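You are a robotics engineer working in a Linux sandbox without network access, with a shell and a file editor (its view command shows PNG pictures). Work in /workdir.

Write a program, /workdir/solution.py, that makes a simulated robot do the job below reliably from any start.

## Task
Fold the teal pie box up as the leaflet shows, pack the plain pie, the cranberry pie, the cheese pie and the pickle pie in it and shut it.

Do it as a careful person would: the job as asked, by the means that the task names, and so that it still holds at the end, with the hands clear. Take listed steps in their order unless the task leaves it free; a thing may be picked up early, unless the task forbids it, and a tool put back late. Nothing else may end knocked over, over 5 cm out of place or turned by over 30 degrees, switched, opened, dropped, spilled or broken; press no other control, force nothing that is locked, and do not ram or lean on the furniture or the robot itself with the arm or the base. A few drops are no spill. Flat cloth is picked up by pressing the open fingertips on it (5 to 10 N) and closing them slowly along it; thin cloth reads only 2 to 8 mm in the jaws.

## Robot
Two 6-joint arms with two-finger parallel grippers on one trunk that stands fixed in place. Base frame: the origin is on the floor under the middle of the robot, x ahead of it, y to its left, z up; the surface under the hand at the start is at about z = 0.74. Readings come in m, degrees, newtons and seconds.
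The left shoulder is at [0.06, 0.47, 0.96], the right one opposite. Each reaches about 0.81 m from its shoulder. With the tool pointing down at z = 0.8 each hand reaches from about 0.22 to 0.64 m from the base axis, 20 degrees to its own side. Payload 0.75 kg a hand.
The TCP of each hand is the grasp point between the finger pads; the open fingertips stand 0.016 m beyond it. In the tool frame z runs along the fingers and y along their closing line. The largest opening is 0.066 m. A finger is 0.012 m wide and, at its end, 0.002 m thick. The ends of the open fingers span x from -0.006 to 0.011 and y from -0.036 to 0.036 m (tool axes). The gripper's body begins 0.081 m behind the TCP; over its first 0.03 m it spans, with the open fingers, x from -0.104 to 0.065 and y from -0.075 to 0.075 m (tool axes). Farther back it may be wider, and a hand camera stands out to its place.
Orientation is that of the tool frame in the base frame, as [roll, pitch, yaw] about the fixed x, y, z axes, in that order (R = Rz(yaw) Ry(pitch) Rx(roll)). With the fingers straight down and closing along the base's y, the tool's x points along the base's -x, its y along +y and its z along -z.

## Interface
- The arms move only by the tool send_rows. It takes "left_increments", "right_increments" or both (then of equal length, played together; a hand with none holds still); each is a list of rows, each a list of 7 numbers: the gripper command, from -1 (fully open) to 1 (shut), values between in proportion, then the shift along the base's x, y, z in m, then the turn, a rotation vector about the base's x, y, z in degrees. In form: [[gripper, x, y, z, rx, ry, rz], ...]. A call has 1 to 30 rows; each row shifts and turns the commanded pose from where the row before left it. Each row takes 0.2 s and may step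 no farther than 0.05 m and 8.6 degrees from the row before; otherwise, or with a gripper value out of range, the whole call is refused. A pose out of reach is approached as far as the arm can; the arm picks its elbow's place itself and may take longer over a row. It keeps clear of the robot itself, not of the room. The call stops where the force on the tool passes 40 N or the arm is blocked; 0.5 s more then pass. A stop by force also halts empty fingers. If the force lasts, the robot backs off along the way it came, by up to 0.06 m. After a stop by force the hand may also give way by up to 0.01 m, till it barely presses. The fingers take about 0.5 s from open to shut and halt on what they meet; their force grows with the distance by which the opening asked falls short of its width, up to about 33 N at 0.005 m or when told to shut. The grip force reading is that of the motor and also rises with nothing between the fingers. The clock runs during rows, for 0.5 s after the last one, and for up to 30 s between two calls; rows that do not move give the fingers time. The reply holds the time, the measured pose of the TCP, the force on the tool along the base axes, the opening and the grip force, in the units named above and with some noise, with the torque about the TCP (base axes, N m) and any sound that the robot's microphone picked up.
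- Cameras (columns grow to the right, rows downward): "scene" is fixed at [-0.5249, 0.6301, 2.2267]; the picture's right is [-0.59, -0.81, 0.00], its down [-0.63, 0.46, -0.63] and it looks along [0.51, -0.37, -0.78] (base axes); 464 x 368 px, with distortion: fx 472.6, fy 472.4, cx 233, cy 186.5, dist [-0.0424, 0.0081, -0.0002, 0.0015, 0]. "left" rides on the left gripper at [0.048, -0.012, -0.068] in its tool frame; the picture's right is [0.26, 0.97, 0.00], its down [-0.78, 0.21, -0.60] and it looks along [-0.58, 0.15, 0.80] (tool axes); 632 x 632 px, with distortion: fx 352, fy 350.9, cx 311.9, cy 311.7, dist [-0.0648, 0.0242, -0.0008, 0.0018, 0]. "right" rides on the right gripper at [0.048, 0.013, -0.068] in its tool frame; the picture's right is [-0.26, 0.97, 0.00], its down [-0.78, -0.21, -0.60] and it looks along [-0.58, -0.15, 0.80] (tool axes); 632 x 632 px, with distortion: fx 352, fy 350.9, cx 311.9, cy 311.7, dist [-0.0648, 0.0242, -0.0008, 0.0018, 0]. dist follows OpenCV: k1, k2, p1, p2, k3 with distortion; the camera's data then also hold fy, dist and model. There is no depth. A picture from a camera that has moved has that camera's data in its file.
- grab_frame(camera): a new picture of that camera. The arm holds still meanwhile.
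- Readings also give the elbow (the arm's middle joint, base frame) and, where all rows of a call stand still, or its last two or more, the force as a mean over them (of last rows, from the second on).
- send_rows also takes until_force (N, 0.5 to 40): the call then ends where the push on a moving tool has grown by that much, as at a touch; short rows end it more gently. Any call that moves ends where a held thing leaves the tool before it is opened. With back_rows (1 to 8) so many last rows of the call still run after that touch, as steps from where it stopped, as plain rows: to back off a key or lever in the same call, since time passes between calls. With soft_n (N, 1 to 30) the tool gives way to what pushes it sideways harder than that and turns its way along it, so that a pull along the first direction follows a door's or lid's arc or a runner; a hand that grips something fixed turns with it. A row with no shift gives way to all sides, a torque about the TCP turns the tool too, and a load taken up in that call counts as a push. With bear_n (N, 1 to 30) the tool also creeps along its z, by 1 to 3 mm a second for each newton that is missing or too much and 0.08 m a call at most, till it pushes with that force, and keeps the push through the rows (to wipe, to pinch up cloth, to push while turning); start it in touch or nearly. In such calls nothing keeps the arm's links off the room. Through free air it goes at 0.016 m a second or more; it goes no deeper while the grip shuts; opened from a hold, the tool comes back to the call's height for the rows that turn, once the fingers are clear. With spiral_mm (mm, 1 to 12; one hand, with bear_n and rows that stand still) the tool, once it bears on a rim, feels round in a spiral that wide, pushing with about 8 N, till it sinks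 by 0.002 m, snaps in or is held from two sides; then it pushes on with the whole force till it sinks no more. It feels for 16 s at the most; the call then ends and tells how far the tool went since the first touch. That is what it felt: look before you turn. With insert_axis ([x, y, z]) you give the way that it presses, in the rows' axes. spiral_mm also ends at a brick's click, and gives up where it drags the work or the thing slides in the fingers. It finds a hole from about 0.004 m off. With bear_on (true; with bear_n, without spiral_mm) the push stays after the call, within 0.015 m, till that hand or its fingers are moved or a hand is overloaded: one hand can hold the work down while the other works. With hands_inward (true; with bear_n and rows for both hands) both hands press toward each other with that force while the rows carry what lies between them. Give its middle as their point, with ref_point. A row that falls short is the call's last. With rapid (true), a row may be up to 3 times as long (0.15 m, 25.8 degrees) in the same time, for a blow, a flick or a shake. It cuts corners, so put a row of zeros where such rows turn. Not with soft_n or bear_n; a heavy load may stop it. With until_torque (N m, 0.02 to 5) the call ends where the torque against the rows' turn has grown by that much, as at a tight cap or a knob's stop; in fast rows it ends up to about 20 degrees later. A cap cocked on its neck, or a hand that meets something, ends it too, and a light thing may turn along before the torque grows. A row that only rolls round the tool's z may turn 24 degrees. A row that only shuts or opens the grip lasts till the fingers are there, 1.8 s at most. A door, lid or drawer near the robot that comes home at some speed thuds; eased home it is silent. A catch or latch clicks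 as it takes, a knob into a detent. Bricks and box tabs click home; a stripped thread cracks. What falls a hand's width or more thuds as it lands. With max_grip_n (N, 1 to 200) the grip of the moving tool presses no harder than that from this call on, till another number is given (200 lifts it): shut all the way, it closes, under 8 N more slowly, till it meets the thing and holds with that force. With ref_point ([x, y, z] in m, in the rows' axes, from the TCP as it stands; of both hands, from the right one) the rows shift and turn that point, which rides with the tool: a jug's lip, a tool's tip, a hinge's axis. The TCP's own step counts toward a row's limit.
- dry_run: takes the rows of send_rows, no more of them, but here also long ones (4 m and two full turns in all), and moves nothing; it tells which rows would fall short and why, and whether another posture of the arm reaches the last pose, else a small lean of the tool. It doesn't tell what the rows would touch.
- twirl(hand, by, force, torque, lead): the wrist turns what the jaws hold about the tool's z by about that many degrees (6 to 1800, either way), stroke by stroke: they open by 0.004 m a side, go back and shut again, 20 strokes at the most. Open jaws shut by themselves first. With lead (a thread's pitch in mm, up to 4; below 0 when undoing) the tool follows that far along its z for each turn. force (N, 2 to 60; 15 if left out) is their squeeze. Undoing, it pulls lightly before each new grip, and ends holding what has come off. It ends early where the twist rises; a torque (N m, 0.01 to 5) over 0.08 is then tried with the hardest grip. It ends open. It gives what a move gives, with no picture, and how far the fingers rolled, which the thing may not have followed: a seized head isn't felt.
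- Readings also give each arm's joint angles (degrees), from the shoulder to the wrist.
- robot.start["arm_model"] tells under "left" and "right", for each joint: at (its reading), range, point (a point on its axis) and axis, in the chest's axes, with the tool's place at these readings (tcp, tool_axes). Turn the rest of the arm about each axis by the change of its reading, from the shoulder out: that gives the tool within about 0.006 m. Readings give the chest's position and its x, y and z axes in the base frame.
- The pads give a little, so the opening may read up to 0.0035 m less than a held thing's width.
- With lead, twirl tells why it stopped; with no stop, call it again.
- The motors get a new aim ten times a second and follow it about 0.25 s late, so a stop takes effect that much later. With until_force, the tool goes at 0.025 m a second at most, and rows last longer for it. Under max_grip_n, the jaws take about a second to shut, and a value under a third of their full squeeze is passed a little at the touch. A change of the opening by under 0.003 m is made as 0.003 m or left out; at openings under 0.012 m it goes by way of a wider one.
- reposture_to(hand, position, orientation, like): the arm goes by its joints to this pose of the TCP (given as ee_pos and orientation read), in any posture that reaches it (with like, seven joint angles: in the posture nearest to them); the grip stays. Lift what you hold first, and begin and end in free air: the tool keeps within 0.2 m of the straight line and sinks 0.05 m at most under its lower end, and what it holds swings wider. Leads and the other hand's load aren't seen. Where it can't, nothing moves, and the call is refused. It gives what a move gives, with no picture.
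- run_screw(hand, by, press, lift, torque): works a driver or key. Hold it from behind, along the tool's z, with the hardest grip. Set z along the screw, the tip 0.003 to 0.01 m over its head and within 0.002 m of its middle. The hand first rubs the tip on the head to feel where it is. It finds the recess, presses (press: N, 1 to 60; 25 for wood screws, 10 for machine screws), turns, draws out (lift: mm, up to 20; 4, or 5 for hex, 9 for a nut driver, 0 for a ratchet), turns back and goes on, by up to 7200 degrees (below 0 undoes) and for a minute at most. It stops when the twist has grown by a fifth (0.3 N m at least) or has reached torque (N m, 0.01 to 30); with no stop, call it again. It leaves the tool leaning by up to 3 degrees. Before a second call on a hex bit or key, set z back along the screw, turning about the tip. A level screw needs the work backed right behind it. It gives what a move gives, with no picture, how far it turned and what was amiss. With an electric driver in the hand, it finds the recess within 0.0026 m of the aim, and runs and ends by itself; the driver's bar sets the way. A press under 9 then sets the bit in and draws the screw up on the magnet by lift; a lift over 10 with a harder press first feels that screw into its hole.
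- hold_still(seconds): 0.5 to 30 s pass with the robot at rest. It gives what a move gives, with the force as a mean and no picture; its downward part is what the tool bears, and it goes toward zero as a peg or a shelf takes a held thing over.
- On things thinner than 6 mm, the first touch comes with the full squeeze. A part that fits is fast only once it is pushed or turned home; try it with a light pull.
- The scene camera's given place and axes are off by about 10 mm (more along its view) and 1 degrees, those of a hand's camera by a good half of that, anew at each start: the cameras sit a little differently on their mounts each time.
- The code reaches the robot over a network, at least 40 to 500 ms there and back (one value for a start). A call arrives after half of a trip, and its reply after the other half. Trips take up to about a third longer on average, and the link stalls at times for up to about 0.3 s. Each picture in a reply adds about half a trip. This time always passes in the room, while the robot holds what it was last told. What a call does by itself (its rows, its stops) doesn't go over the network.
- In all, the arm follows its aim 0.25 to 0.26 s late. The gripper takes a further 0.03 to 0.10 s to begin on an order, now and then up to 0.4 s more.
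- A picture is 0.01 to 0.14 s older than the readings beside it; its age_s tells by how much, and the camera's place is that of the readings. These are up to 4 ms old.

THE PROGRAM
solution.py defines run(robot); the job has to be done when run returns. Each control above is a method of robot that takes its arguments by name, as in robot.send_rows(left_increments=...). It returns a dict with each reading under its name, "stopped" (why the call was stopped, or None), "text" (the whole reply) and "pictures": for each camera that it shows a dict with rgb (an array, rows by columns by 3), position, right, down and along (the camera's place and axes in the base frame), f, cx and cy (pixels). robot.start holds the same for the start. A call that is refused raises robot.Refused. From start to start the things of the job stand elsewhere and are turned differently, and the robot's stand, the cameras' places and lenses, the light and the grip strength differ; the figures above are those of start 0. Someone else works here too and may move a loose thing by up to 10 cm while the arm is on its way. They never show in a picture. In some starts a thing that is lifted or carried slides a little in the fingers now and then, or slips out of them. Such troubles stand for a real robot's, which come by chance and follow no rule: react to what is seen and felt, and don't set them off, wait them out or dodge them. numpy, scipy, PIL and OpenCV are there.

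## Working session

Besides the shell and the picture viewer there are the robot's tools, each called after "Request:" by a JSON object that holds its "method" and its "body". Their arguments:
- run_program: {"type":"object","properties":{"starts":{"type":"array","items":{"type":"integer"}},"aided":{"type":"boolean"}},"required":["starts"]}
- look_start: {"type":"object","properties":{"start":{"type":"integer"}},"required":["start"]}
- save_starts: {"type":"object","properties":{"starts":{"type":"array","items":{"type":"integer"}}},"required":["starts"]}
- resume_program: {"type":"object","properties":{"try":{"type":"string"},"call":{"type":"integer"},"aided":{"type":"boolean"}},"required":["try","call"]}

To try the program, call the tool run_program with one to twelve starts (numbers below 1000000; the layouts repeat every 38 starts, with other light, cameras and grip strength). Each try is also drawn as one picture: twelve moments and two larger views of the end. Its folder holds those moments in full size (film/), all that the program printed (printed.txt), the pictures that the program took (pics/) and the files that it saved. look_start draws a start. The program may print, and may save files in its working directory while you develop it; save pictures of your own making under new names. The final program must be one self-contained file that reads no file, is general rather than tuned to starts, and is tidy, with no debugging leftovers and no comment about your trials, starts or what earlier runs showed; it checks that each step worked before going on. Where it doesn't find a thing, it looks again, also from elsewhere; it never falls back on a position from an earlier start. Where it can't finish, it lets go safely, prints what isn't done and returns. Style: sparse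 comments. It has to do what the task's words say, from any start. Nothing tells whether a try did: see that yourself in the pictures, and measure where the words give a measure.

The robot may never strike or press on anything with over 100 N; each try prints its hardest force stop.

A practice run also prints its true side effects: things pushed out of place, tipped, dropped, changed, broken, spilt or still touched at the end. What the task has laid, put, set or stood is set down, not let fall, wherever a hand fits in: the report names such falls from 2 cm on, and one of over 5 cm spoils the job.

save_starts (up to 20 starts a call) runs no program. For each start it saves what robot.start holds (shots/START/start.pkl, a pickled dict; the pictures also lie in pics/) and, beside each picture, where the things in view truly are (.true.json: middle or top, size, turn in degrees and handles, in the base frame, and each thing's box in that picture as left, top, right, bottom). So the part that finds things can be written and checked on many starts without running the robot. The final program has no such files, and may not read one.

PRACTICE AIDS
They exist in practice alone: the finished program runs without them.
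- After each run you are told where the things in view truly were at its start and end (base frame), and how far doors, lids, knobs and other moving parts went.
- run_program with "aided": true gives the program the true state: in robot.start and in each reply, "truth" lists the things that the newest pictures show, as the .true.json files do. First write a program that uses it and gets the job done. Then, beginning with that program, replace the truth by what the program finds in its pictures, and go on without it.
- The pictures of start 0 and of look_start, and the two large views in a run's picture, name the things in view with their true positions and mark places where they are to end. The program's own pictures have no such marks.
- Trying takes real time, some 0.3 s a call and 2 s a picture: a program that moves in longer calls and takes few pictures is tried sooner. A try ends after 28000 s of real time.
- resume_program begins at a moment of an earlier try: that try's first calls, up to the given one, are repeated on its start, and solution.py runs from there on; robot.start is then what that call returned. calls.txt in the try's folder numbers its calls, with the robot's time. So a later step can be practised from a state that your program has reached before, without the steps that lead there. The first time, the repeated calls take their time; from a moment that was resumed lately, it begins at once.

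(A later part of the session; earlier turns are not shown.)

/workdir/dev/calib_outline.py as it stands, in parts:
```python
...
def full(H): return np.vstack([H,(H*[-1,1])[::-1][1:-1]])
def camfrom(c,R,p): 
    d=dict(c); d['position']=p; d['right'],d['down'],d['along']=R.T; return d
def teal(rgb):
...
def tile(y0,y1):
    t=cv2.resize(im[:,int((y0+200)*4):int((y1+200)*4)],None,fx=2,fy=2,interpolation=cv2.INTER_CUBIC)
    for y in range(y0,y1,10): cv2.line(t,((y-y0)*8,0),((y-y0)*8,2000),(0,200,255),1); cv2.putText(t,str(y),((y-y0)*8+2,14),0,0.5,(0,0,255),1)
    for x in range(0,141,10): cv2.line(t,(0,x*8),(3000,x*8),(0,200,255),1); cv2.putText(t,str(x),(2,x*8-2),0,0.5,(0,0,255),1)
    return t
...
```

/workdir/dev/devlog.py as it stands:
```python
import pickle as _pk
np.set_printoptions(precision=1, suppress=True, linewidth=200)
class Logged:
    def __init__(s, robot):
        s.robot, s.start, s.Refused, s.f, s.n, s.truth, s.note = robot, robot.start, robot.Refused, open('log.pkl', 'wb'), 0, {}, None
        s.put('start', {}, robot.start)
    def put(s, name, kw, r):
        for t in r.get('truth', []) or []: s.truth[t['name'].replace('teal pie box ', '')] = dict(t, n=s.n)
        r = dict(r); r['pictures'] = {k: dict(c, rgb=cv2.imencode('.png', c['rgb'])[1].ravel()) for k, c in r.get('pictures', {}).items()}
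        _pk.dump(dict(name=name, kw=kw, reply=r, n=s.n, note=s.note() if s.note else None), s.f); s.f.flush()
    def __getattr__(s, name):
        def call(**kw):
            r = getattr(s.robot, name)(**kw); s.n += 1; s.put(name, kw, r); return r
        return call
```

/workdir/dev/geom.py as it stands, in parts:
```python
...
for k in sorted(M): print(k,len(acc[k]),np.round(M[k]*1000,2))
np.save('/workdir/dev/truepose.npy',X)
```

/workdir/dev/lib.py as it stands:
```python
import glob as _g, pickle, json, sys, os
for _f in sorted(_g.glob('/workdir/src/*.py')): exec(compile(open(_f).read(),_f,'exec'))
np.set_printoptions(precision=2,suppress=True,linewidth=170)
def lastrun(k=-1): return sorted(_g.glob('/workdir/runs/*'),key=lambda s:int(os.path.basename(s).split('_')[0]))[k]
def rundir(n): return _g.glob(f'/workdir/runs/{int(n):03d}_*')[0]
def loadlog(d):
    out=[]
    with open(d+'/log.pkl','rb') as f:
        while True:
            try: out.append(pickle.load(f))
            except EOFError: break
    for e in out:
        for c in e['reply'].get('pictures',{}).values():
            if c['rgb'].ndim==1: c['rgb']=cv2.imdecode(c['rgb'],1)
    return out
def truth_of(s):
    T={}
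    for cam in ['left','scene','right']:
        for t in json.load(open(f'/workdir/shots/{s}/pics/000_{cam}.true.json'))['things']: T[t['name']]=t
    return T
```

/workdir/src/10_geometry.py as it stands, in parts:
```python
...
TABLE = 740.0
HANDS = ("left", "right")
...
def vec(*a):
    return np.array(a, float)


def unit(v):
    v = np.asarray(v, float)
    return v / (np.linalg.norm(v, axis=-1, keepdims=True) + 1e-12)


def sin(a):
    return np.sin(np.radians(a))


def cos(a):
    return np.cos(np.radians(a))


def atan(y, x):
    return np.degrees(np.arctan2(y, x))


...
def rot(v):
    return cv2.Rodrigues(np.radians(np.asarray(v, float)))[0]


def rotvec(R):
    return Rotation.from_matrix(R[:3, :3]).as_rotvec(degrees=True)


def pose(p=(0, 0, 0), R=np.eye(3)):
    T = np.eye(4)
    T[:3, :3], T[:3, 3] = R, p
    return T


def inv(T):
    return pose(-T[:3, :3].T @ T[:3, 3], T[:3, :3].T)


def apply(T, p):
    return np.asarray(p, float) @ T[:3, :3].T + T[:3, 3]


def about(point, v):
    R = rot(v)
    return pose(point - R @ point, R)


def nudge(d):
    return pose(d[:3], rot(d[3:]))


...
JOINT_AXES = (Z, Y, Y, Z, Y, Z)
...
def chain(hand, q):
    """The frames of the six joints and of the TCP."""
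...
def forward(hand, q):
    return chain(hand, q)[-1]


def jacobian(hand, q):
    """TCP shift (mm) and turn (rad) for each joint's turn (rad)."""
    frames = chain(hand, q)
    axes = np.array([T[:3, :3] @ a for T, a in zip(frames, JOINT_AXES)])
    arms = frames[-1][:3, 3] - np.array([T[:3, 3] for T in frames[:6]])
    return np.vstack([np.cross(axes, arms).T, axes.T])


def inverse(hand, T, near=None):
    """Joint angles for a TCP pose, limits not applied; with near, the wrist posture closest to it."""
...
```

```bash
cd /workdir; cat > dev/an1.py <<'E'
exec(open('/workdir/dev/lib.py').read())
L=loadlog(rundir(6))
def rd(r,h): return pose(np.array(r[h+'_ee_pos'])*1000,Rotation.from_euler('xyz',r[h+'_orientation'],degrees=True).as_matrix())
np.set_printoptions(precision=1,suppress=True,linewidth=200)
for i,e in enumerate(L):
    if e['name']=='send_rows' and i+1<len(L) and L[i+1]['name']=='grab_frame':
        h=list(e['kw'])[0].split('_')[0]; r=e['reply']; T=rd(r,h); C=e['note'][h]; q=inverse(h,T); qc=inverse(h,C)
        rows=np.array(e['kw'][h+'_increments']); prev=pose(C[:3,3]-rows[-1,1:4]*1000,rot(rows[-1,4:]).T@C[:3,:3]); v=qc-inverse(h,prev)
        tau=jacobian(h,q).T@np.r_[np.array(r[h+'_force'])/1000,r[h+'_moment']]
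        print(h[0],'dp',T[:3,3]-C[:3,3],'dr',rotvec(T[:3,:3]@C[:3,:3].T),'dq',q-qc,'v',v,'tau',np.round(tau*10))
E
python3 dev/an1.py
```

```text
l dp [-2.5  4.8  0.4] dr [ 1.6 -0.4  0. ] dq [-0.3 -0.8  1.   1.6  0.1 -0.7] v [-0.9  1.1 -0.8 -0.5  0.3 -3.9] tau [-1. -1. 15.  2. 13.  0.]
l dp [-5.5  1.8 -2.9] dr [ 1.9  1.1 -0.3] dq [-0.7 -0.2  0.   3.7 -0.2 -4. ] v [ 0.3 -1.2  3.6 -3.  -2.7  2. ] tau [  8.   2. -12.  -2.  -7.   0.]
l dp [-3.3  3.7 -2.9] dr [1.3 0.6 0.9] dq [-0.4 -0.2  0.5  3.2 -0.2 -4. ] v [-1.6 -0.8  0.1  3.2 -1.7  3.4] tau [  2.   5. -10.  -2.  -5.  -1.]
l dp [-0.8  2.7  0.5] dr [1.4 1.9 0.4] dq [ 0.3  1.8 -3.3 -0.4  3.8 -0.1] v [-0.2  0.7 -1.5  0.9  1.4  3.9] tau [-4.  8. 20. -2. 16. -0.]
l dp [-1.7  4.  -8.6] dr [ 0.7  1.4 -0.1] dq [ 0.4  0.8  0.3 -0.8  0.2  0.9] v [-0.1 -0.3  0.9  0.2 -0.7 -3.8] tau [ -3.  -0. -21.  -0. -14.  -0.]
l dp [-1.8  4.5  2.4] dr [0.5 1.7 0.8] dq [ 0.5 -0.4 -0.2 -1.7  1.4  1.1] v [-0.7  0.4 -0.5  1.1  0.5  3.7] tau [ 3. -1. 11. -3. 10. -0.]
l dp [-5.1  2.6 -7.6] dr [0.1 1.1 0. ] dq [ 0.2  0.4  1.1 -0.4 -0.2  0.5] v [ 2.3 -0.5  1.  -3.7 -0.6 -3.1] tau [  8.   2. -18.  -2. -12.   0.]
l dp [-2.3  5.3  1.2] dr [1.9 1.5 0.5] dq [ 0.1  0.3 -1.1  0.3  3.2 -0.4] v [-0.5  0.  -0.2  1.  -0.2  3.8] tau [ 1.  0. 10. -1.  8. -0.]
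l dp [-0.9  4.4  2.3] dr [ 0.1 -0.5 -0.3] dq [ 0.  -1.3  2.   0.5 -0.9  0.1] v [-0.1  0.2 -0.4  0.   0.6 -3.9] tau [-3. -2.  6. -1.  7.  0.]
l dp [-2.7  4.   1.4] dr [ 0.3 -0.1  0.2] dq [-0.1 -1.3  2.3  0.2 -0.7 -0.4] v [-1.   1.4 -2.6  0.9 -0.6  0.4] tau [ 6.  4. 17.  1. 15. -0.]
l dp [-4.4  3.  -3.2] dr [ 2.4  0.8 -0.1] dq [-0.8  0.2 -0.3  3.7  1.5 -3.6] v [ 1.2 -2.1  3.8 -1.8 -2.8 -3.3] tau [  0.   5. -12.  -0.  -7.   1.]
l dp [-3.4  5.3  2.6] dr [-0.  -0.5  0.6] dq [-0.  -1.6  2.4  0.4 -1.1 -0.8] v [-0.9  1.7 -2.5  1.8  2.   3.7] tau [-0.  6. 19. -1. 11. -0.]
l dp [-1.1  3.7  2.4] dr [ 0.6 -0.3 -0.4] dq [-0.1 -0.8  1.2  0.6 -0.1  0.2] v [-0.8  0.6 -1.5  1.1  1.6 -3.5] tau [ 7.  8. 19. -1. 13.  0.]
l dp [-1.5  4.6  1.7] dr [-0.2  1.4  0.5] dq [ 0.5 -1.1  1.3 -1.4 -0.   0.3] v [-0.3  0.1 -0.1  0.4 -0.   3.9] tau [ 1. -5. -3.  1.  1.  0.]
l dp [-3.3  0.4 -2.5] dr [-0.4  1.3 -0.1] dq [ 0.3  0.4  0.2 -0.4  1.   0.1] v [ 1.5 -1.3  2.7 -3.7 -2.   1.6] tau [ 5.  6. -8. -1. -5.  0.]
l dp [-3.9  1.8  4. ] dr [-0.5  0.4  0.8] dq [ 0.3 -1.2  1.7 -0.8 -0.3  0. ] v [ 0.4  1.5 -3.1  2.2  3.3 -3.6] tau [-11.   0.  17.   1.  13.   0.]
r dp [-2.4 -5.7 -2.3] dr [-1.3  1.7  0.6] dq [-0.5  0.1 -0.3 -0.4  2.5  0.2] v [ 1.4  1.  -0.2  0.8 -1.  -3.8] tau [ 0.  2. 17. -2. 11. -0.]
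r dp [-0.4 -4.9 -1.4] dr [-1.1 -0.4 -0.2] dq [ 0.1 -0.2  0.7 -0.5  0.8  0.2] v [ 0.4  0.  -0.  -1.1  0.1  3.9] tau [-7. -0. 11.  1.  7.  0.]
r dp [-1.7 -0.6 -1.6] dr [-1.6  1.4  0.1] dq [ 0.1  3.3 -6.3  0.1  5.1  0.3] v [-0.3  0.3 -0.8  0.7  0.6 -3.9] tau [-5. 13. 22. -3. 21.  0.]
r dp [-0.5 -3.  -6. ] dr [-0.   1.   0.3] dq [-0.4 -0.   1.1  0.9 -0.6 -0.8] v [ 0.2  0.1  0.2 -0.2 -0.1  3.8] tau [-1.  3. 11.  0. 10.  0.]
r dp [ -1.3  -4.5 -17.6] dr [-2.2  2.4 -0.2] dq [-0.5  2.8 -2.2  1.3  2.4 -0.9] v [ 0.2 -0.3  0.5 -0.4 -0.3 -3.6] tau [  1.   3. -13.   0. -15.   0.]
r dp [ -1.5  -2.9 -12.6] dr [-1.3  2.2  0.5] dq [-0.4  1.9 -0.9  0.3  1.9 -0.3] v [-1.9 -1.9  3.2  3.4 -2.  -1.3] tau [ -5.   3. -16.   1. -12.  -0.]
r dp [ 0.2 -3.5 -3.6] dr [-1.3 -0.2 -0.3] dq [ 0.1  0.2  0.1 -1.1  0.6  0.6] v [ 0.2  0.3 -0.6 -0.4  0.4  3.9] tau [-2.  9. 22. -2. 16. -1.]
r dp [  0.1  -2.8 -15.7] dr [-0.7  2.  -0.2] dq [-0.6  1.6 -0.3  1.5  0.3 -0.8] v [ 0.1 -0.1  0.2 -0.5 -0.2 -3.8] tau [  3.  -3. -21.   1. -17.   1.]
r dp [  0.5  -4.1 -13.8] dr [-2.  -0.2 -0.5] dq [ 0.2  1.4 -0.  -1.3  0.7  0.9] v [ 0.4 -0.   0.2 -0.4 -0.4  3.8] tau [ -2.   7. -12.  -1. -11.   0.]
r dp [-2.9 -1.9 -3.2] dr [ 0.1 -0.4  0.2] dq [ 0.3 -0.7  2.1 -0.6 -1.5  0.8] v [-0.2  0.7 -1.1  0.   1.6 -3.5] tau [ 1.  7. 19.  3. 13. -0.]
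r dp [ -4.7  -1.8 -16.1] dr [-1.   1.3 -0.5] dq [ 0.2  1.2  0.8  0.3 -0.7  0.2] v [-1.3 -0.3  0.9  3.  -0.8 -3.8] tau [ -7.  11. -11.   0. -12.  -0.]
r dp [-1.9 -3.4 -3.5] dr [-0.2  1.7 -0. ] dq [-0.4 -0.2  0.7  1.6  0.  -0.9] v [ 1.6  0.2 -0.8 -3.6  1.1 -1.2] tau [-3.  9. 22.  3. 15.  0.]
r dp [-2.5 -2.6 -3. ] dr [-0.2  0.4  0.5] dq [-0.  -0.4  1.3  0.4 -0.5 -0.6] v [-0.8  0.3 -0.4  1.5 -0.5  3.6] tau [ 2.  6. 20.  1. 17. -0.]
r dp [-0.1 -2.1 -4.6] dr [-0.7  1.9 -0.1] dq [-0.5  1.  -1.8  2.1  1.6 -1.7] v [ 0.6  0.5 -0.7 -1.4  0.  -3.8] tau [  2. -10.  -2.   0.   4.   0.]
r dp [ -2.4  -3.  -19.6] dr [-1.4  0.9  0.6] dq [-0.   1.6  0.5  0.2 -0.6 -0.6] v [-0.3 -0.5  0.8  0.7 -0.4  3.8] tau [  8.  -2. -24.  -0. -20.  -0.]
r dp [-1.1  1.1 -3.8] dr [-1.1 -0.9  0.1] dq [ 0.6  0.7 -0.8 -1.4  0.4  0.5] v [-0.4  0.3 -1.6  1.6  1.9  3.7] tau [ 1.  9. 14. -1. 11. -0.]
```

```bash
cd /workdir; cat > src/20_carton.py <<'E'
# ---------------------------------------------------------------- the carton

CARD = 2.7


def _mirrored(half):
    return half + [(-x, y) for x, y in reversed(half)]


# name: parent, a point on the crease, the axis that folds it up, outline in the flat blank
PANELS = {
    "floor": (None, (0, 0), Z, _mirrored([(86.5, -91.5), (86.5, 91.5)])),
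    "front": ("floor", (0, -91.6), -X, _mirrored([(88.3, -136.7), (88.3, -100), (86.5, -91.5)])),
    "ridge": ("front", (0, -136.7), -X, _mirrored([(84.1, -143.5), (84.4, -136.7)])),
    "inner": ("ridge", (0, -143.5), -X, _mirrored([(81.6, -185.3), (84.1, -143.5)])),
    "back": ("floor", (0, 91.5), X, _mirrored([(86.5, 91.5), (86.5, 136.4)])),
    "lid": ("back", (0, 136.4), X, _mirrored([(82.1, 136.4), (82.1, 309.6)])),
    "flap": ("lid", (0, 309.6), X, _mirrored([(77, 309.6), (65, 346.2)])),
}
SIGN = {1: "+", -1: "-"}
for _s, _n in SIGN.items():
    for _name, _parent, _pivot, _axis, _outline in (
        ("side", "floor", (86.5, 0), -_s * Y, [(86.5, -88.3), (131.85, -88.3), (131.85, 88.3), (86.5, 88.3)]),
        ("fear", "side" + _n, (110, -88.3), -X, [(90.5, -145.6), (120, -145.6), (130.1, -126), (130.1, -88.3), (90.5, -88.3)]),
        ("bear", "side" + _n, (110, 88.3), X, [(90.2, 88.3), (129.8, 88.3), (129.8, 121.5), (120, 141.8), (90.2, 141.8)]),
        ("wing", "lid", (82.1, 223), -_s * Y,
         [(82.1, 143.5), (89, 145.3), (96, 149.6), (105, 159), (118.7, 183), (118.7, 290), (82.1, 303)]),
        ("tab", "inner", (48, -185.3), Z, [(31.5, -188.3), (64, -188.3), (65.5, -185.3), (30, -185.3)]),
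    ):
        PANELS[_name + _n] = (_parent, (_s * _pivot[0], _pivot[1]), _axis, [(_s * x, y) for x, y in _outline][::_s])
NAMES = list(PANELS)
CREASES = [n for n in NAMES if n != "floor" and not n.startswith("tab")]
OUTLINES = [np.array(PANELS[n][3], float) for n in NAMES]


def _moves(crease, name):
    return name is not None and (name == crease or _moves(crease, PANELS[name][0]))


MOVED_BY = np.array([[_moves(c, n) for c in CREASES] for n in NAMES])


def _edge_samples(step=3.5):
    points, normals, owner = [], [], []
    for i, outline in enumerate(OUTLINES):
        for a, b in zip(outline, np.roll(outline, -1, 0)):
            length = np.linalg.norm(b - a)
            for t in np.linspace(2, length - 2, max(int(length / step), 1)) if length > 6 else ():
                points.append([*(a + (b - a) * t / length), 0])
                normals.append(vec(b[1] - a[1], a[0] - b[0], 0) / length)
                owner.append(i)
    return np.array(points), np.array(normals), np.array(owner)


EDGE_POINTS, EDGE_NORMALS, EDGE_OWNER = _edge_samples()
EDGE_LINES = [np.c_[n := unit((np.roll(o, -1, 0) - o)[:, ::-1] * [1, -1]), -(n * o).sum(1)] for o in OUTLINES]


class Carton:
    """Where the box lies and how far each crease is folded."""

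    def __init__(self, x, y, yaw, angles=None):
        self.T = pose((x, y, TABLE), rot(Z * yaw))
        self.angles = dict.fromkeys(CREASES, 0.0) | (angles or {})

    def bent(self, angles=None):
        twin = Carton(0, 0, 0, self.angles | (angles or {}))
        twin.T = self.T.copy()
        return twin

    @property
    def yaw(self):
        return atan(self.T[1, 0], self.T[0, 0])

    def at(self, *p):
        return apply(self.T, vec(*p))

    def way(self, *v):
        return self.T[:3, :3] @ vec(*v)

    def frames(self):
        """For each panel, the map from the flat blank's mid-plane to the room."""
        out = {}
        for name, (parent, pivot, axis, _) in PANELS.items():
            out[name] = self.T @ pose(Z * CARD / 2) if parent is None else \
                out[parent] @ about(vec(*pivot, 0), axis * self.angles.get(name, 0.0))
        return out

    def point(self, name, x, y, z=0.0):
        return apply(self.frames()[name], vec(x, y, z))


def first_hit(frames, origin, rays, grow=0.0):
    """How far along each ray the nearest panel lies (inf for none), and which one it is."""
    best, which = np.full(len(rays), np.inf), np.full(len(rays), -1)
    for i, (T, lines) in enumerate(zip(frames, EDGE_LINES)):
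        o, d = (origin - T[:3, 3]) @ T[:3, :3], rays @ T[:3, :3]
        for face in (CARD / 2, -CARD / 2):
            t = (face - o[2]) / np.where(np.abs(d[:, 2]) < 1e-9, 1e-9, d[:, 2])
            inside = ((o[:2] + d[:, :2] * t[:, None]) @ lines[:, :2].T + lines[:, 2] < grow).all(1)
            hit = inside & (t > 0) & (t < best)
            best[hit], which[hit] = t[hit], i
    return best, which
E
cat > src/30_vision.py <<'E'
# ---------------------------------------------------------------- pictures

class View:
    """An undistorted picture with the camera's pose."""

    def __init__(self, picture):
        rgb = np.ascontiguousarray(picture["rgb"][..., :3])
        self.f, self.c = vec(picture["f"], picture.get("fy", picture["f"])), vec(picture["cx"], picture["cy"])
        K = np.array([[self.f[0], 0, self.c[0]], [0, self.f[1], self.c[1]], [0, 0, 1]])
        self.rgb = cv2.undistort(rgb, K, np.asarray(picture.get("dist", np.zeros(5)), float))
        axes = np.stack([picture["right"], picture["down"], picture["along"]], 1)
        self.T = pose(np.asarray(picture["position"]) * 1000, Rotation.from_matrix(axes).as_matrix())
        smooth = cv2.GaussianBlur(self.rgb.astype(np.float32), (0, 0), 0.7)
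        grey = smooth.mean(-1)
        plain = (grey > np.percentile(grey, 70)) & (np.ptp(smooth, axis=-1) < 0.25 * grey) & (grey < 250)
        if plain.sum() > 3000:
            white = np.median(smooth[plain], 0)
            smooth *= white.mean() / white
        self.colour = smooth
        self.grey = smooth.mean(-1)
        self.red = smooth[..., 0]
        self.teal = ((smooth[..., 1] + smooth[..., 2]) / 2 - smooth[..., 0]) / (self.grey + 12)

    def project(self, P, T=None):
        p = apply(inv(self.T if T is None else T), P)
        return p[..., :2] / np.maximum(p[..., 2:], 1e-3) * self.f + self.c

    def rays(self, u, T=None):
        u = np.asarray(u, float)
        d = np.concatenate([(u - self.c) / self.f, np.ones_like(u[..., :1])], -1)
        return unit(d @ (self.T if T is None else T)[:3, :3].T)

    def on_plane(self, u, z):
        d = self.rays(u)
        return self.T[:3, 3] + d * ((z - self.T[2, 3]) / d[..., 2:])

    def inside(self, u, margin=3):
        return ((u > margin) & (u < vec(*self.grey.shape[::-1]) - 1 - margin)).all(-1)


def sample(image, u):
    return map_coordinates(image, [u[..., 1], u[..., 0]], order=1, mode="nearest")


def visible_edges(view, T, frames):
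    """The carton's edge points that a camera at T sees: place, pixel, outward normal, panel and what lies behind."""
    F = frames[EDGE_OWNER]
    P = np.einsum("nij,nj->ni", F[:, :3, :3], EDGE_POINTS) + F[:, :3, 3]
    out, up = np.einsum("nij,nj->ni", F[:, :3, :3], EDGE_NORMALS), F[:, :3, 2]
    ray = P - T[:3, 3]
    across = unit(np.cross(ray, np.cross(up, out)))
    across *= np.where((across * out).sum(1) < 0, -1, 1)[:, None]
    P = P + up * (np.sign((across * up).sum(1)) * CARD / 2)[:, None]
    u = view.project(P, T)
    keep = view.inside(u, 8) & (ray @ T[:3, 2] > 25)
    P, u, across, owner, tangent = P[keep], u[keep], across[keep], EDGE_OWNER[keep], np.cross(up, out)[keep]
    t = unit(view.project(P + tangent, T) - u)
    n = t[:, ::-1] * [1, -1]
    n *= np.sign(((view.project(P + across, T) - u) * n).sum(1))[:, None]
    depth = np.linalg.norm(P - T[:3, 3], axis=1)
    near, far = (first_hit(frames, T[:3, 3], view.rays(u + n * k, T))[0] for k in (2.5, 7))
    own = first_hit(frames, T[:3, 3], view.rays(u - n, T))[0]
    keep = (own > depth - 8) & (near > depth + 8) & (np.isinf(near) == np.isinf(far)) & (far > depth + 8)
    return P[keep], u[keep], n[keep], owner[keep], np.isinf(near[keep])


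def find_edges(view, u, n, free, reach):
    """How many pixels along its normal each edge really lies, and how far that is to be trusted."""
    k = np.arange(-reach - 5, reach + 5.01, 0.5)
    S = u[:, None] + n[:, None] * k[None, :, None]
    red, teal, grey = sample(view.red, S), sample(view.teal, S), sample(view.grey, S)
    seen = view.inside(S, 4)
    seen = seen[:, :-20] & seen[:, 20:]
    rise = (red[:, 11:-9] - red[:, 9:-11]) / (red[:, 16:-4] + 20)
    card_within = np.maximum(teal[:, :-20], teal[:, 5:-15]) > 0.28
    outer = rise * (card_within & (teal[:, 18:-2] < 0.16) & (red[:, 17:-3] > 1.4 * red[:, 4:-16] + 5) & (red[:, 17:-3] > 60))
    step = np.abs(grey[:, 11:-9] - grey[:, 9:-11]) / (grey[:, 10:-10] + 20)
    inner = 2 * step * (card_within & (teal[:, 18:-2] > 0.28))
    strength = np.where(free[:, None], outer, inner)
    score = strength * seen / (1 + (k[10:-10] / (reach + 2)) ** 2)
    j = score.argmax(1)
    i = np.arange(len(j))
    found = (score[i, j] > 0.06) & (j > 0) & (j < score.shape[1] - 1)
    j = np.clip(j, 1, score.shape[1] - 2)
    a, b, c = (np.where(free[:, None], rise, step)[i, j + d] for d in (-1, 0, 1))
    offset = k[10:-10][j] + 0.5 * np.clip(0.5 * (a - c) / np.minimum(a - 2 * b + c, -1e-6), -1, 1)
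    return offset, found * np.where(free, 1.0, 0.2)


def fit_carton(views, carton, camera_sd=(3.0, 1.0), place_sd=(5.0, 3.0), angle_sd=None, reaches=(24, 16, 10, 6, 4, 3, 3)):
    """Fits the carton, and each camera's pose, to the edges in the pictures. Returns the carton, the poses and details."""
    angle_sd = angle_sd or {}
    sd = np.r_[place_sd[0], place_sd[0], place_sd[1], [angle_sd.get(c, 0.05) for c in CREASES],
               np.tile(np.repeat(camera_sd, 3), len(views))]
    m = 3 + len(CREASES)
    x = np.zeros(len(sd))

    def state():
        c = carton.bent({name: carton.angles[name] + d for name, d in zip(CREASES, x[3:m])})
        c.T = pose(c.T[:3, 3] + [x[0], x[1], 0], rot(Z * x[2]) @ c.T[:3, :3])
        return c, [pose(v.T[:3, 3] + d[:3], rot(d[3:]) @ v.T[:3, :3]) for v, d in zip(views, x[m:].reshape(-1, 6))]

    for reach in reaches:
        now, cameras = state()
        by_name = now.frames()
        frames = np.array(list(by_name.values()))
        axes = np.array([by_name[c][:3, :3] @ PANELS[c][2] for c in CREASES])
        pivots = np.array([apply(by_name[c], vec(*PANELS[c][1], 0)) for c in CREASES])
        rows = []
        for i, (view, T) in enumerate(zip(views, cameras)):
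            P, u, n, owner, free = visible_edges(view, T, frames)
            offset, weight = find_edges(view, u, n, free, reach)
            p = apply(inv(T), P)
            g = n * view.f / p[:, 2:]
            g = np.c_[g, -(g * p[:, :2]).sum(1) / p[:, 2]] @ T[:3, :3].T
            J = np.zeros((len(P), len(x)))
            J[:, :2], J[:, 2] = g[:, :2], np.radians(np.cross(P - now.T[:3, 3], g)[:, 2])
            J[:, 3:m] = np.radians((np.cross(axes, P[:, None] - pivots) * g[:, None]).sum(-1)) * MOVED_BY[owner]
            J[:, m + 6 * i:m + 6 * i + 6] = -np.c_[g, np.radians(np.cross(P - T[:3, 3], g))]
            rows.append((J, offset, weight, owner, np.full(len(P), i)))
        J, offset, weight, owner, source = (np.concatenate(a) for a in zip(*rows))
        dx, scale = np.zeros(len(x)), 0.25 * reach + 0.3
        for width in (3 * scale, 1.5 * scale, scale, scale):
            w = weight / (1 + ((offset - J @ dx) / width) ** 2) ** 2 / (2.5 * scale) ** 2
            H = J.T @ (J * w[:, None]) + np.diag(sd ** -2.0)
            dx = np.linalg.solve(H, J.T @ (w * offset) - x / sd ** 2)
        x += dx
    good = (weight > 0) & (np.abs(offset - J @ dx) < 1.5)
    cov = np.linalg.inv(H)
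    now, cameras = state()
    return now, cameras, {
        "hits": int(good.sum()), "found": int((weight > 0).sum()), "cov": cov,
        "score": float((weight * good).sum()),
        "view_hits": np.bincount(source[good], minlength=len(views)),
        "panel_hits": dict(zip(NAMES, np.bincount(owner[good], minlength=len(NAMES)))),
        "angle_sd": dict(zip(CREASES, np.sqrt(np.diag(cov))[3:m])),
    }
E
cat >> dev/lib.py <<'E'
def rd(r,h): return pose(np.array(r[h+'_ee_pos'])*1000,Rotation.from_euler('xyz',r[h+'_orientation'],degrees=True).as_matrix())
def draw(view,carton,T=None,tag=''):
    T=view.T if T is None else T
    im=view.rgb[...,::-1].copy(); P,u,n,o,free=visible_edges(view,T,np.array(list(carton.frames().values())))
    for a,f in zip(u,free): cv2.circle(im,tuple(np.round(a*8).astype(int)),8,(0,0,255) if f else (0,255,255),-1,cv2.LINE_AA,3)
    cv2.putText(im,str(tag),(5,im.shape[0]-10),0,0.8,(0,255,255),2)
    return im
def montage(ims,cols,w,name='m'):
    ims=[cv2.resize(i,(w,int(w*i.shape[0]/i.shape[1])),interpolation=cv2.INTER_AREA if w<i.shape[1] else cv2.INTER_CUBIC) for i in ims]
    H=max(i.shape[0] for i in ims); ims=[np.pad(i,((0,H-i.shape[0]),(0,0),(0,0))) for i in ims]
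    while len(ims)%cols: ims.append(np.zeros_like(ims[0]))
    cv2.imwrite(f'/workdir/view/{name}.png',np.vstack([np.hstack(ims[i:i+cols]) for i in range(0,len(ims),cols)]))
TP=np.load('/workdir/dev/truepose.npy')*[1000,1000,180/np.pi]
E
cat > dev/an2.py <<'E'
exec(open('/workdir/dev/lib.py').read())
import time
L=loadlog(rundir(sys.argv[1])); s=int(rundir(sys.argv[1]).split('start')[1])%38
np.set_printoptions(precision=1,suppress=True,linewidth=200)
out=[];ims=[]
for i,e in enumerate(L):
    if e['name']=='grab_frame':
        h=e['kw']['camera']; v=View(e['reply']['pictures'][h]); r=L[i-1]['reply']; t=time.time()
        c,(T,),info=fit_carton([v],Carton(*TP[s]),(12,4),(0.01,0.01),reaches=(50,40,30,24,16,10,6,4,3,3))
        E=rd(r,h); mount=inv(E)@v.T; true=T@inv(mount); D=inv(E)@true
        print(h[0],info['hits'],info['found'],'mount',mount[:3,3],'world dp',true[:3,3]-E[:3,3],'dr',rotvec(true[:3,:3]@E[:3,:3].T),'tool',D[:3,3],rotvec(D),'sd',np.sqrt(np.diag(info['cov']))[-6:-3],round(time.time()-t,2))
        out.append(dict(h=h,E=E,T=T,mount=mount,info=info,r={k:r[k] for k in r if k.startswith(h)})); ims.append(draw(v,c,T,len(ims)))
pickle.dump(out,open(f'dev/pnp_{sys.argv[1]}.pkl','wb')); montage(ims[:12],4,400)
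E
python3 dev/an2.py 6
```

```text
l 157 157 mount [ 49.1 -13.8 -67.2] world dp [3.1 8.7 1.7] dr [-1.3  3.6  0. ] tool [-7.  -4.8 -4.2] [-3.8  0.3 -0.6] sd [2.1 2.1 1.7] 0.16
l 81 85 mount [ 48.8 -13.1 -66.7] world dp [4.  4.2 3.6] dr [-2.6  1.8  0.4] tool [ 1.7 -3.9 -5.3] [-2.5  1.2 -1.5] sd [3.5 3.5 4.8] 0.11
l 106 107 mount [ 47.9 -14.  -66.6] world dp [2.4 6.4 0.7] dr [-1.7  2.4  0.4] tool [-5.8 -1.5 -3.3] [-1.5  1.8 -1.7] sd [3.1 1.2 1.4] 0.13
l 117 123 mount [ 48.3 -10.8 -68.1] world dp [-2.8 10.6  3.3] dr [-0.7  3.2  0.1] tool [  2.2 -10.9  -2.4] [ 0.8 -3.2  0.1] sd [2.8 3.2 0.8] 0.13
l 76 76 mount [ 46.3 -13.2 -67.1] world dp [-2.3  3.3 -4.7] dr [0.5 1.2 1.7] tool [3.7 1.9 4.5] [-0.2  1.4 -1.6] sd [7.  9.8 8. ] 0.11
l 127 131 mount [ 46.8 -10.7 -67.5] world dp [-1.5 13.9 -1.5] dr [0.6 2.5 1.8] tool [ 9.2 -9.8  4.3] [ 3.  -0.6 -0.7] sd [2.1 2.2 1.6] 0.12
l 140 142 mount [ 46.6 -14.2 -67.1] world dp [3.8 1.3 6.7] dr [-1.8  2.4  0.3] tool [-1.9 -2.7 -7.1] [ 1.7  2.3 -1.1] sd [1.9 0.7 0.4] 0.12
l 33 35 mount [ 48.8 -11.1 -67.4] world dp [-3.1  7.1  1.9] dr [0.4 2.4 1. ] tool [-3.2 -6.7 -2.8] [ 0.4 -2.4 -1.1] sd [4.9 3.4 3.4] 0.12
l 180 185 mount [ 47.2 -14.3 -67.9] world dp [1.  8.6 2.8] dr [-0.2  3.3  0.5] tool [-5.9  6.9 -1.2] [-1.8  2.8  0.2] sd [2.1 1.2 1.1] 0.13
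l 179 182 mount [ 47.2 -14.5 -67.4] world dp [2.7 9.9 2. ] dr [0.2 3.3 0.5] tool [-7.2  7.5 -0.8] [-1.8  2.8 -0.2] sd [1.8 1.4 0.7] 0.15
l 131 132 mount [ 48.5 -12.7 -67.1] world dp [-0.4  8.3  0.1] dr [-1.2  2.4  0.5] tool [-6.2 -4.5 -3.3] [-2.3 -0.4 -1.5] sd [2.1 1.1 0.4] 0.11
l 194 197 mount [ 47.3 -14.3 -67.6] world dp [2.1 8.8 1.3] dr [-0.2  3.2  0.9] tool [-7.4  5.2 -1.2] [-2.   2.5 -0.9] sd [1.4 0.8 0.6] 0.13
l 244 245 mount [ 48.3 -14.6 -67.6] world dp [ 2.5 11.8  1.9] dr [0.3 3.4 1.2] tool [-12.    1.    1.8] [-3.6  0.6 -0.2] sd [1.5 1.2 0.6] 0.14
l 159 162 mount [ 45.9 -11.9 -67.6] world dp [ 0.7  8.4 -3. ] dr [1.  2.5 1.9] tool [7.2 1.2 5.3] [ 2.3  2.3 -0.6] sd [2.1 5.3 3. ] 0.12
l 178 184 mount [ 46.2 -13.2 -67. ] world dp [ 5.6 -0.9  7.1] dr [-2.3  1.5  0.9] tool [-6.9 -3.9 -4.4] [ 2.3  0.2 -1.9] sd [0.7 0.8 1.5] 0.14
l 181 201 mount [ 45.3 -13.7 -67.5] world dp [3.3 2.1 8.8] dr [-2.   2.2 -0. ] tool [ 1.4 -2.7 -9.1] [ 1.9  2.3 -0.1] sd [1.4 0.6 0.5] 0.17
r 193 198 mount [ 47.5  12.6 -67.8] world dp [5.7 0.9 0.8] dr [ 2.3  3.5 -6.4] tool [ 5.1 -2.9  0. ] [ 1.9 -0.5  7.4] sd [2.1 1.3 1.6] 0.15
r 166 174 mount [ 47.8  12.  -67.6] world dp [ 2.6 -3.4 -7.6] dr [ 3.6  3.1 -5.4] tool [-0.8 -5.6  6.6] [1. 1. 7.] sd [1.5 3.2 2.5] 0.11
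r 50 55 mount [ 47.4  13.  -67.5] world dp [-2.1  7.2  2.1] dr [ 1.7  1.7 -4.7] tool [-2.1 -7.5 -1.2] [ 1.6 -1.   4.9] sd [5.5 5.6 3.9] 0.13
r 147 148 mount [ 48.4  12.5 -67.3] world dp [-1.8  1.8 -3.6] dr [ 2.5  2.  -5.7] tool [-0.5  2.6  3.6] [-2.5 -1.1  5.9] sd [3.3 3.  1.9] 0.13
r 86 87 mount [ 47.6  12.9 -67.2] world dp [-2.7  1.2 -3.5] dr [ 2.4  1.7 -5.6] tool [-3.4  0.7  2.9] [ 0.2 -2.3  5.9] sd [2.7 2.4 3.2] 0.11
r 224 237 mount [ 48.1  13.2 -67.5] world dp [2.8 3.  2. ] dr [ 2.2  3.1 -6.6] tool [-1.6 -4.3 -0.7] [ 1.4 -2.1  7.1] sd [1.4 0.5 0.6] 0.16
r 123 125 mount [ 47.4  12.  -67.3] world dp [-1.8  2.  -0.7] dr [ 2.7  2.3 -5.3] tool [ 2.5 -0.4  1. ] [-0.7  2.6  5.7] sd [4.6 3.6 0.9] 0.11
r 206 208 mount [ 48.1  12.8 -67.6] world dp [-0.6  1.9 -4. ] dr [ 3.2  2.2 -5.7] tool [-1.2  1.6  4. ] [-1.7 -1.8  6.4] sd [1.6 2.1 3. ] 0.14
r 143 149 mount [ 47.5  12.  -67.4] world dp [ 0.8 -1.  -6.2] dr [ 3.3  2.8 -5.4] tool [ 0.5 -2.8  5.7] [-0.2  1.6  6.7] sd [2.1 2.9 2.1] 0.13
r 98 103 mount [ 47.9  12.2 -67.1] world dp [-1.9 -1.2 -6.9] dr [ 3.4  1.8 -5. ] tool [ 4.3 -0.7  5.8] [-1.7  1.5  5.9] sd [1.7 3.8 3. ] 0.11
r 158 160 mount [ 48.1  12.1 -67.5] world dp [6.9 2.5 3.6] dr [ 1.6  3.4 -6.6] tool [-7.8  0.8 -2.3] [-1.7 -2.2  7.1] sd [2.  2.7 2.3] 0.13
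r 206 208 mount [ 48.   12.8 -67.3] world dp [-2.4 -0.6 -6.8] dr [ 3.1  2.  -5.5] tool [-2.   4.3  5.5] [-1.9 -1.9  6.1] sd [1.1 1.1 1. ] 0.15
r 113 113 mount [ 47.8  12.3 -67.6] world dp [ 0.9  0.1 -5.3] dr [ 3.2  2.  -5.4] tool [ 0.3 -0.7  5.3] [-2.5 -0.8  6. ] sd [3.4 6.3 5. ] 0.1
r 176 178 mount [ 47.8  12.9 -67.3] world dp [ 1.  -0.7 -7.1] dr [ 3.7  2.9 -4.7] tool [-1.1  2.9  6.5] [-1.1 -2.3  6.2] sd [1.8 0.8 0.7] 0.12
r 112 112 mount [ 49.   12.3 -67.9] world dp [ 1.9 -2.2 -6.1] dr [ 3.8  2.4 -5. ] tool [ 2.1 -2.4  6. ] [-2.4 -0.1  6.3] sd [5.  8.1 4.9] 0.09
r 130 136 mount [ 47.6  12.1 -67.3] world dp [-0.7  3.2 -1.9] dr [ 1.8  2.6 -5.1] tool [1.9 2.1 2.5] [-1.1  2.4  5.4] sd [3.3 3.  1.7] 0.12
```

View /workdir/view/m.png

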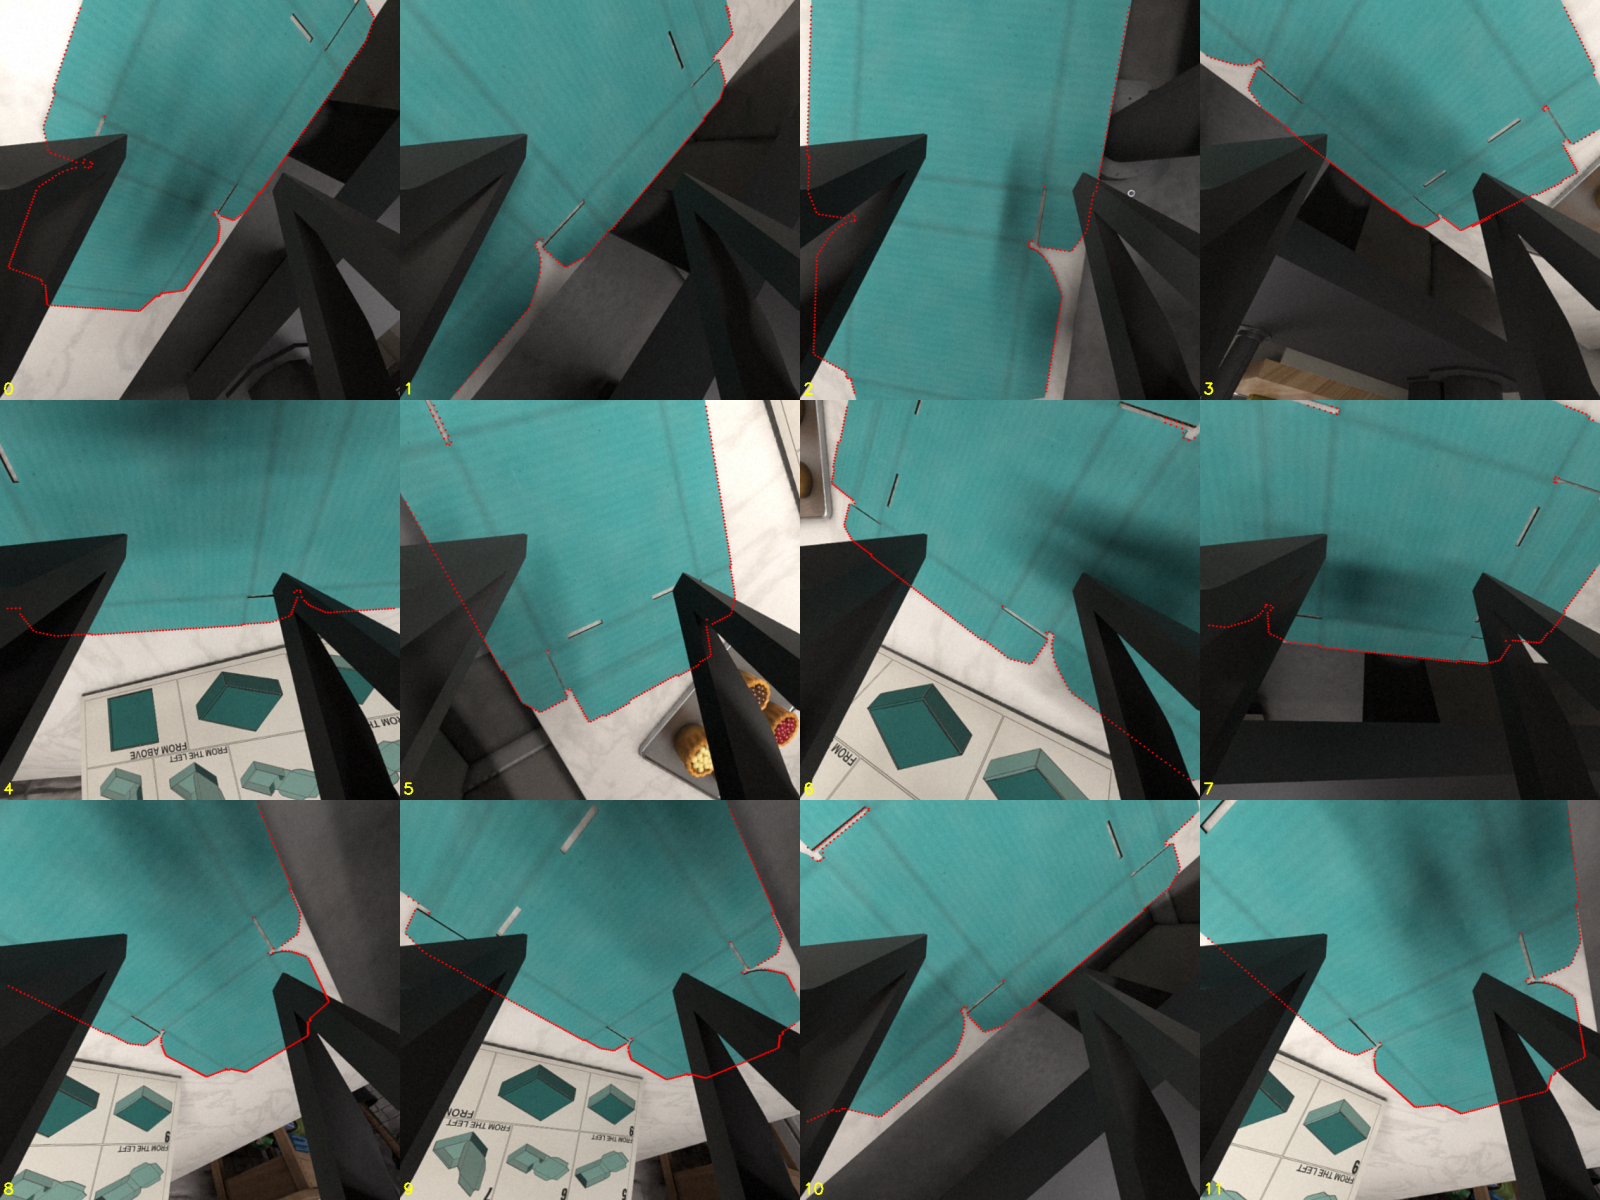

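```bash
cd /workdir; cat > dev/an3.py <<'E'
exec(open('/workdir/dev/lib.py').read())
from scipy.optimize import least_squares
np.set_printoptions(precision=2,suppress=True,linewidth=200)
D=pickle.load(open(f'dev/pnp_{sys.argv[1]}.pkl','rb'))
def grav(h,q):
    fr=chain(h,q); pts=[(1,apply(fr[1],[20,0,200]),0.8),(2,apply(fr[2],[0,0,120]),0.4),(3,apply(fr[3],[0,0,60]),0.4),(4,apply(fr[4],[0,0,50]),0.2),(5,apply(fr[5],[-10,0,-10]),0.6)]
    return np.array([sum(np.cross(p-fr[j][:3,3],-Z*m*9.81e-3)@(fr[j][:3,:3]@JOINT_AXES[j]) for k,p,m in pts if k>=j) for j in range(6)])
for h in HANDS:
    d=[x for x in D if x['h']==h]
    A=np.vstack([np.hstack([x['E'][:3,:3],np.eye(3)]) for x in d]); b=np.concatenate([x['E'][:3,:3]@x['mount'][:3,3] for x in d]); s=np.linalg.lstsq(A,b,rcond=None)[0]
    print(h,'given mount+world',s,'res',np.std(A@s-b)); print(np.array([rotvec(x['mount']) for x in d]).std(0))
    M0=pose(s[:3],Rotation.from_matrix([x['mount'][:3,:3] for x in d]).mean().as_matrix())
    for x in d: x['q']=inverse(h,x['E']); x['g']=grav(h,x['q']); C=x['info']['cov'][-6:,-6:]; x['W']=np.linalg.cholesky(np.linalg.inv(C+np.diag([0.3,0.3,0.3,0.05,0.05,0.05])**2)).T; x['tau']=jacobian(h,x['q']).T@np.r_[np.array(x['r'][h+'_force'])/1000,x['r'][h+'_moment']]
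    def res(p,use,raw=False):
        p=p*use; out=[]
        for x in d:
            q=x['q']+p[:6]+p[18:24]*x['g']+p[24:30]*np.sign(x['g'])+p[30:36]*sin(x['q'])+p[36:42]*cos(x['q'])+p[42:48]*x['tau']
            T=pose(vec(400,0,740))@nudge(p[12:18])@pose(-vec(400,0,740))@forward(h,q)@nudge(p[6:12])@M0
            e=np.r_[x['T'][:3,3]-T[:3,3],rotvec(x['T'][:3,:3]@T[:3,:3].T)]; out.append(e if raw else x['W']@e)
        return np.array(out) if raw else np.r_[np.concatenate(out),p/np.repeat([4,5,3,10,4,1,1,1,1,1],[6,3,3,3,3,6,6,6,6,6])]
    for name,gr in [('off+mount',[0,1]),('mount+base',[1,2]),('off+mount+base',[0,1,2]),('off+mount+grav',[0,1,3]),('+base',[0,1,2,3]),('+tau',[0,1,2,3,7]),('+sign',[0,1,2,3,4]),('+sin',[0,1,2,3,5,6])]:
        use=np.repeat([g in gr for g in range(8)],6)
        r=least_squares(res,np.zeros(48),args=(use,),max_nfev=8); print(name,'chi2',round(2*r.cost,1),'n',6*len(d),*[r.x[g*6:g*6+6] for g in gr])
E
python3 dev/an3.py 6
```

```text
left given mount+world [ 47.47 -12.58 -68.03   1.31  -1.31  -0.49] res 0.249368313674179
[0.16 0.14 0.09]
off+mount chi2 215.4 n 96 [ 1.3   0.06 -0.42 -2.15  2.06  0.72] [-2.54 -2.47  0.42 -0.33  0.33  0.41]
mount+base chi2 4493.4 n 96 [-3.8  -7.17 13.51 -0.9   0.44  2.37] [ 1.31  8.41 17.88 -1.16  3.48  3.1 ]
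off+mount+base chi2 118.5 n 96 [ 1.2  -0.63  0.01 -2.21  2.06  0.4 ] [-1.47 -2.5   1.23 -0.29  0.04  0.23] [ 0.64  0.87 -3.16 -0.02  0.45 -0.49]
off+mount+grav chi2 188.3 n 96 [ 1.38  0.08  0.17 -2.24  2.21  0.79] [-2.47 -2.46  1.27 -0.33  0.27  0.45] [-0.   -0.01 -0.19  0.36  0.12  1.6 ]
+base chi2 109.1 n 96 [ 1.25 -1.2   0.33 -2.25  2.    0.34] [-1.49 -2.36  0.92 -0.27  0.04  0.19] [ 2.4  -1.41 -2.56 -0.18  0.24 -0.64] [0.   0.04 0.07 0.51 0.06 0.84]
+tau chi2 93.6 n 96 [ 1.23 -1.54  0.45 -2.23  2.03  0.32] [-1.43 -2.42  0.77 -0.28  0.06  0.18] [ 1.62 -0.34 -6.19  0.03  0.46 -0.65] [-0.    0.04  0.04  0.08 -0.03  0.66] [-0.05 -0.05  0.    0.37 -0.01 -1.6 ]
+sign chi2 106.4 n 96 [ 1.25 -1.15  0.29 -2.24  2.    0.36] [-1.43 -2.34  1.03 -0.25  0.05  0.2 ] [ 2.21 -1.16 -3.14 -0.14  0.31 -0.62] [-0.    0.03  0.08  0.68  0.33  0.5 ] [ 0.   -0.07  0.02 -0.05 -0.03  0.03]
+sin chi2 88.9 n 96 [ 2.02 -1.84  1.51 -1.92  2.41  0.26] [-1.8  -2.5   2.35 -0.26  0.04  0.14] [ 4.9  -3.98  1.23 -0.51 -0.16 -0.75] [-0.    0.12 -0.2   1.48  0.7   0.26] [ 0.84 -0.13  0.26  0.23 -0.22 -0.11] [-0.25  0.01  0.07 -0.37 -0.34 -0.02]
right given mount+world [ 47.7   12.46 -67.47  -0.25  -0.45  -0.16] res 0.19452438998700475
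[0.11 0.08 0.06]
off+mount chi2 102.6 n 96 [-0.95 -0.11  0.25  3.09 -0.76  2.77] [-0.37  1.32  2.56  0.12 -0.03  1.56]
mount+base chi2 4673.6 n 96 [-3.45  1.31 -9.88  0.66  0.68  0.86] [ -4.94   7.39 -14.38   2.89   2.54  -5.06]
off+mount+base chi2 38.0 n 96 [-0.89  0.83 -0.07  3.17 -0.95  2.74] [-0.41  0.87  3.69  0.05 -0.06  1.54] [ 0.13 -0.53  8.29  0.3  -0.68 -0.13]
off+mount+grav chi2 66.6 n 96 [-0.91 -0.48 -0.42  3.04 -0.9   2.8 ] [-0.29  1.07  2.23  0.07 -0.06  1.58] [ 0.    0.03  0.24 -0.5  -0.75  1.05]
+base chi2 35.9 n 96 [-0.88  0.11 -0.18  3.16 -0.92  2.76] [-0.3   0.88  3.14  0.04 -0.08  1.55] [ 0.26 -0.43  3.78  0.08 -0.53 -0.1 ] [-0.    0.01  0.12 -0.23 -0.29  0.53]
+tau chi2 32.8 n 96 [-0.89  0.05 -0.02  3.18 -0.88  2.77] [-0.3   0.81  2.98  0.03 -0.08  1.56] [ 0.03 -0.78  2.94  0.02 -0.5  -0.08] [-0.    0.02  0.05 -0.36 -0.26  0.39] [ 0.03  0.02 -0.01  0.09 -0.   -0.64]
+sign chi2 35.1 n 96 [-0.89 -0.01 -0.05  3.17 -0.86  2.78] [-0.26  0.89  3.15  0.05 -0.08  1.56] [ 0.25 -0.47  3.09  0.02 -0.51 -0.07] [ 0.    0.02  0.09 -0.4  -0.29  0.35] [-0.   -0.   -0.    0.03 -0.05  0.03]
+sin chi2 33.0 n 96 [-1.21 -0.49  0.26  3.29 -0.96  2.78] [-0.27  1.08  2.94  0.07 -0.09  1.56] [ 0.46 -0.48  2.15 -0.03 -0.43 -0.13] [-0.    0.04 -0.03  0.08 -0.32  0.24] [0.32 0.03 0.14 0.21 0.04 0.07] [ 0.17  0.19  0.16 -0.15  0.04  0.04]
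```

```bash
cd /workdir
cat > dev/fing.py <<'E'
exec(open('/workdir/dev/lib.py').read())
ims=[]
for h,sg in (('left',-1),('right',1)):
  for s in (0,11,18):
    d=pickle.load(open(f'shots/{s}/start.pkl','rb')); v=View(d['pictures'][h]); M=inv(rd(d,h))@v.T; M[:3,3]=[47.6,12.5*sg,-67.6]
    im=(255*(v.rgb[...,::-1]/255.)**0.5).astype(np.uint8); im=cv2.resize(im[180:400,100:540],None,fx=2,fy=2,interpolation=cv2.INTER_CUBIC)
    for y in (-35,-33,33,35):
        for x in (-6,6): u=(v.project(vec(x,y,16),M)-[100,180]+0.5)*2; cv2.circle(im,tuple(u.astype(int)),2,(0,0,255),-1)
    ims.append(im)
montage([ims[i] for i in (0,3,1,4,2,5)],2,880)
E
python3 dev/fing.py
```

```text
(no output)
```

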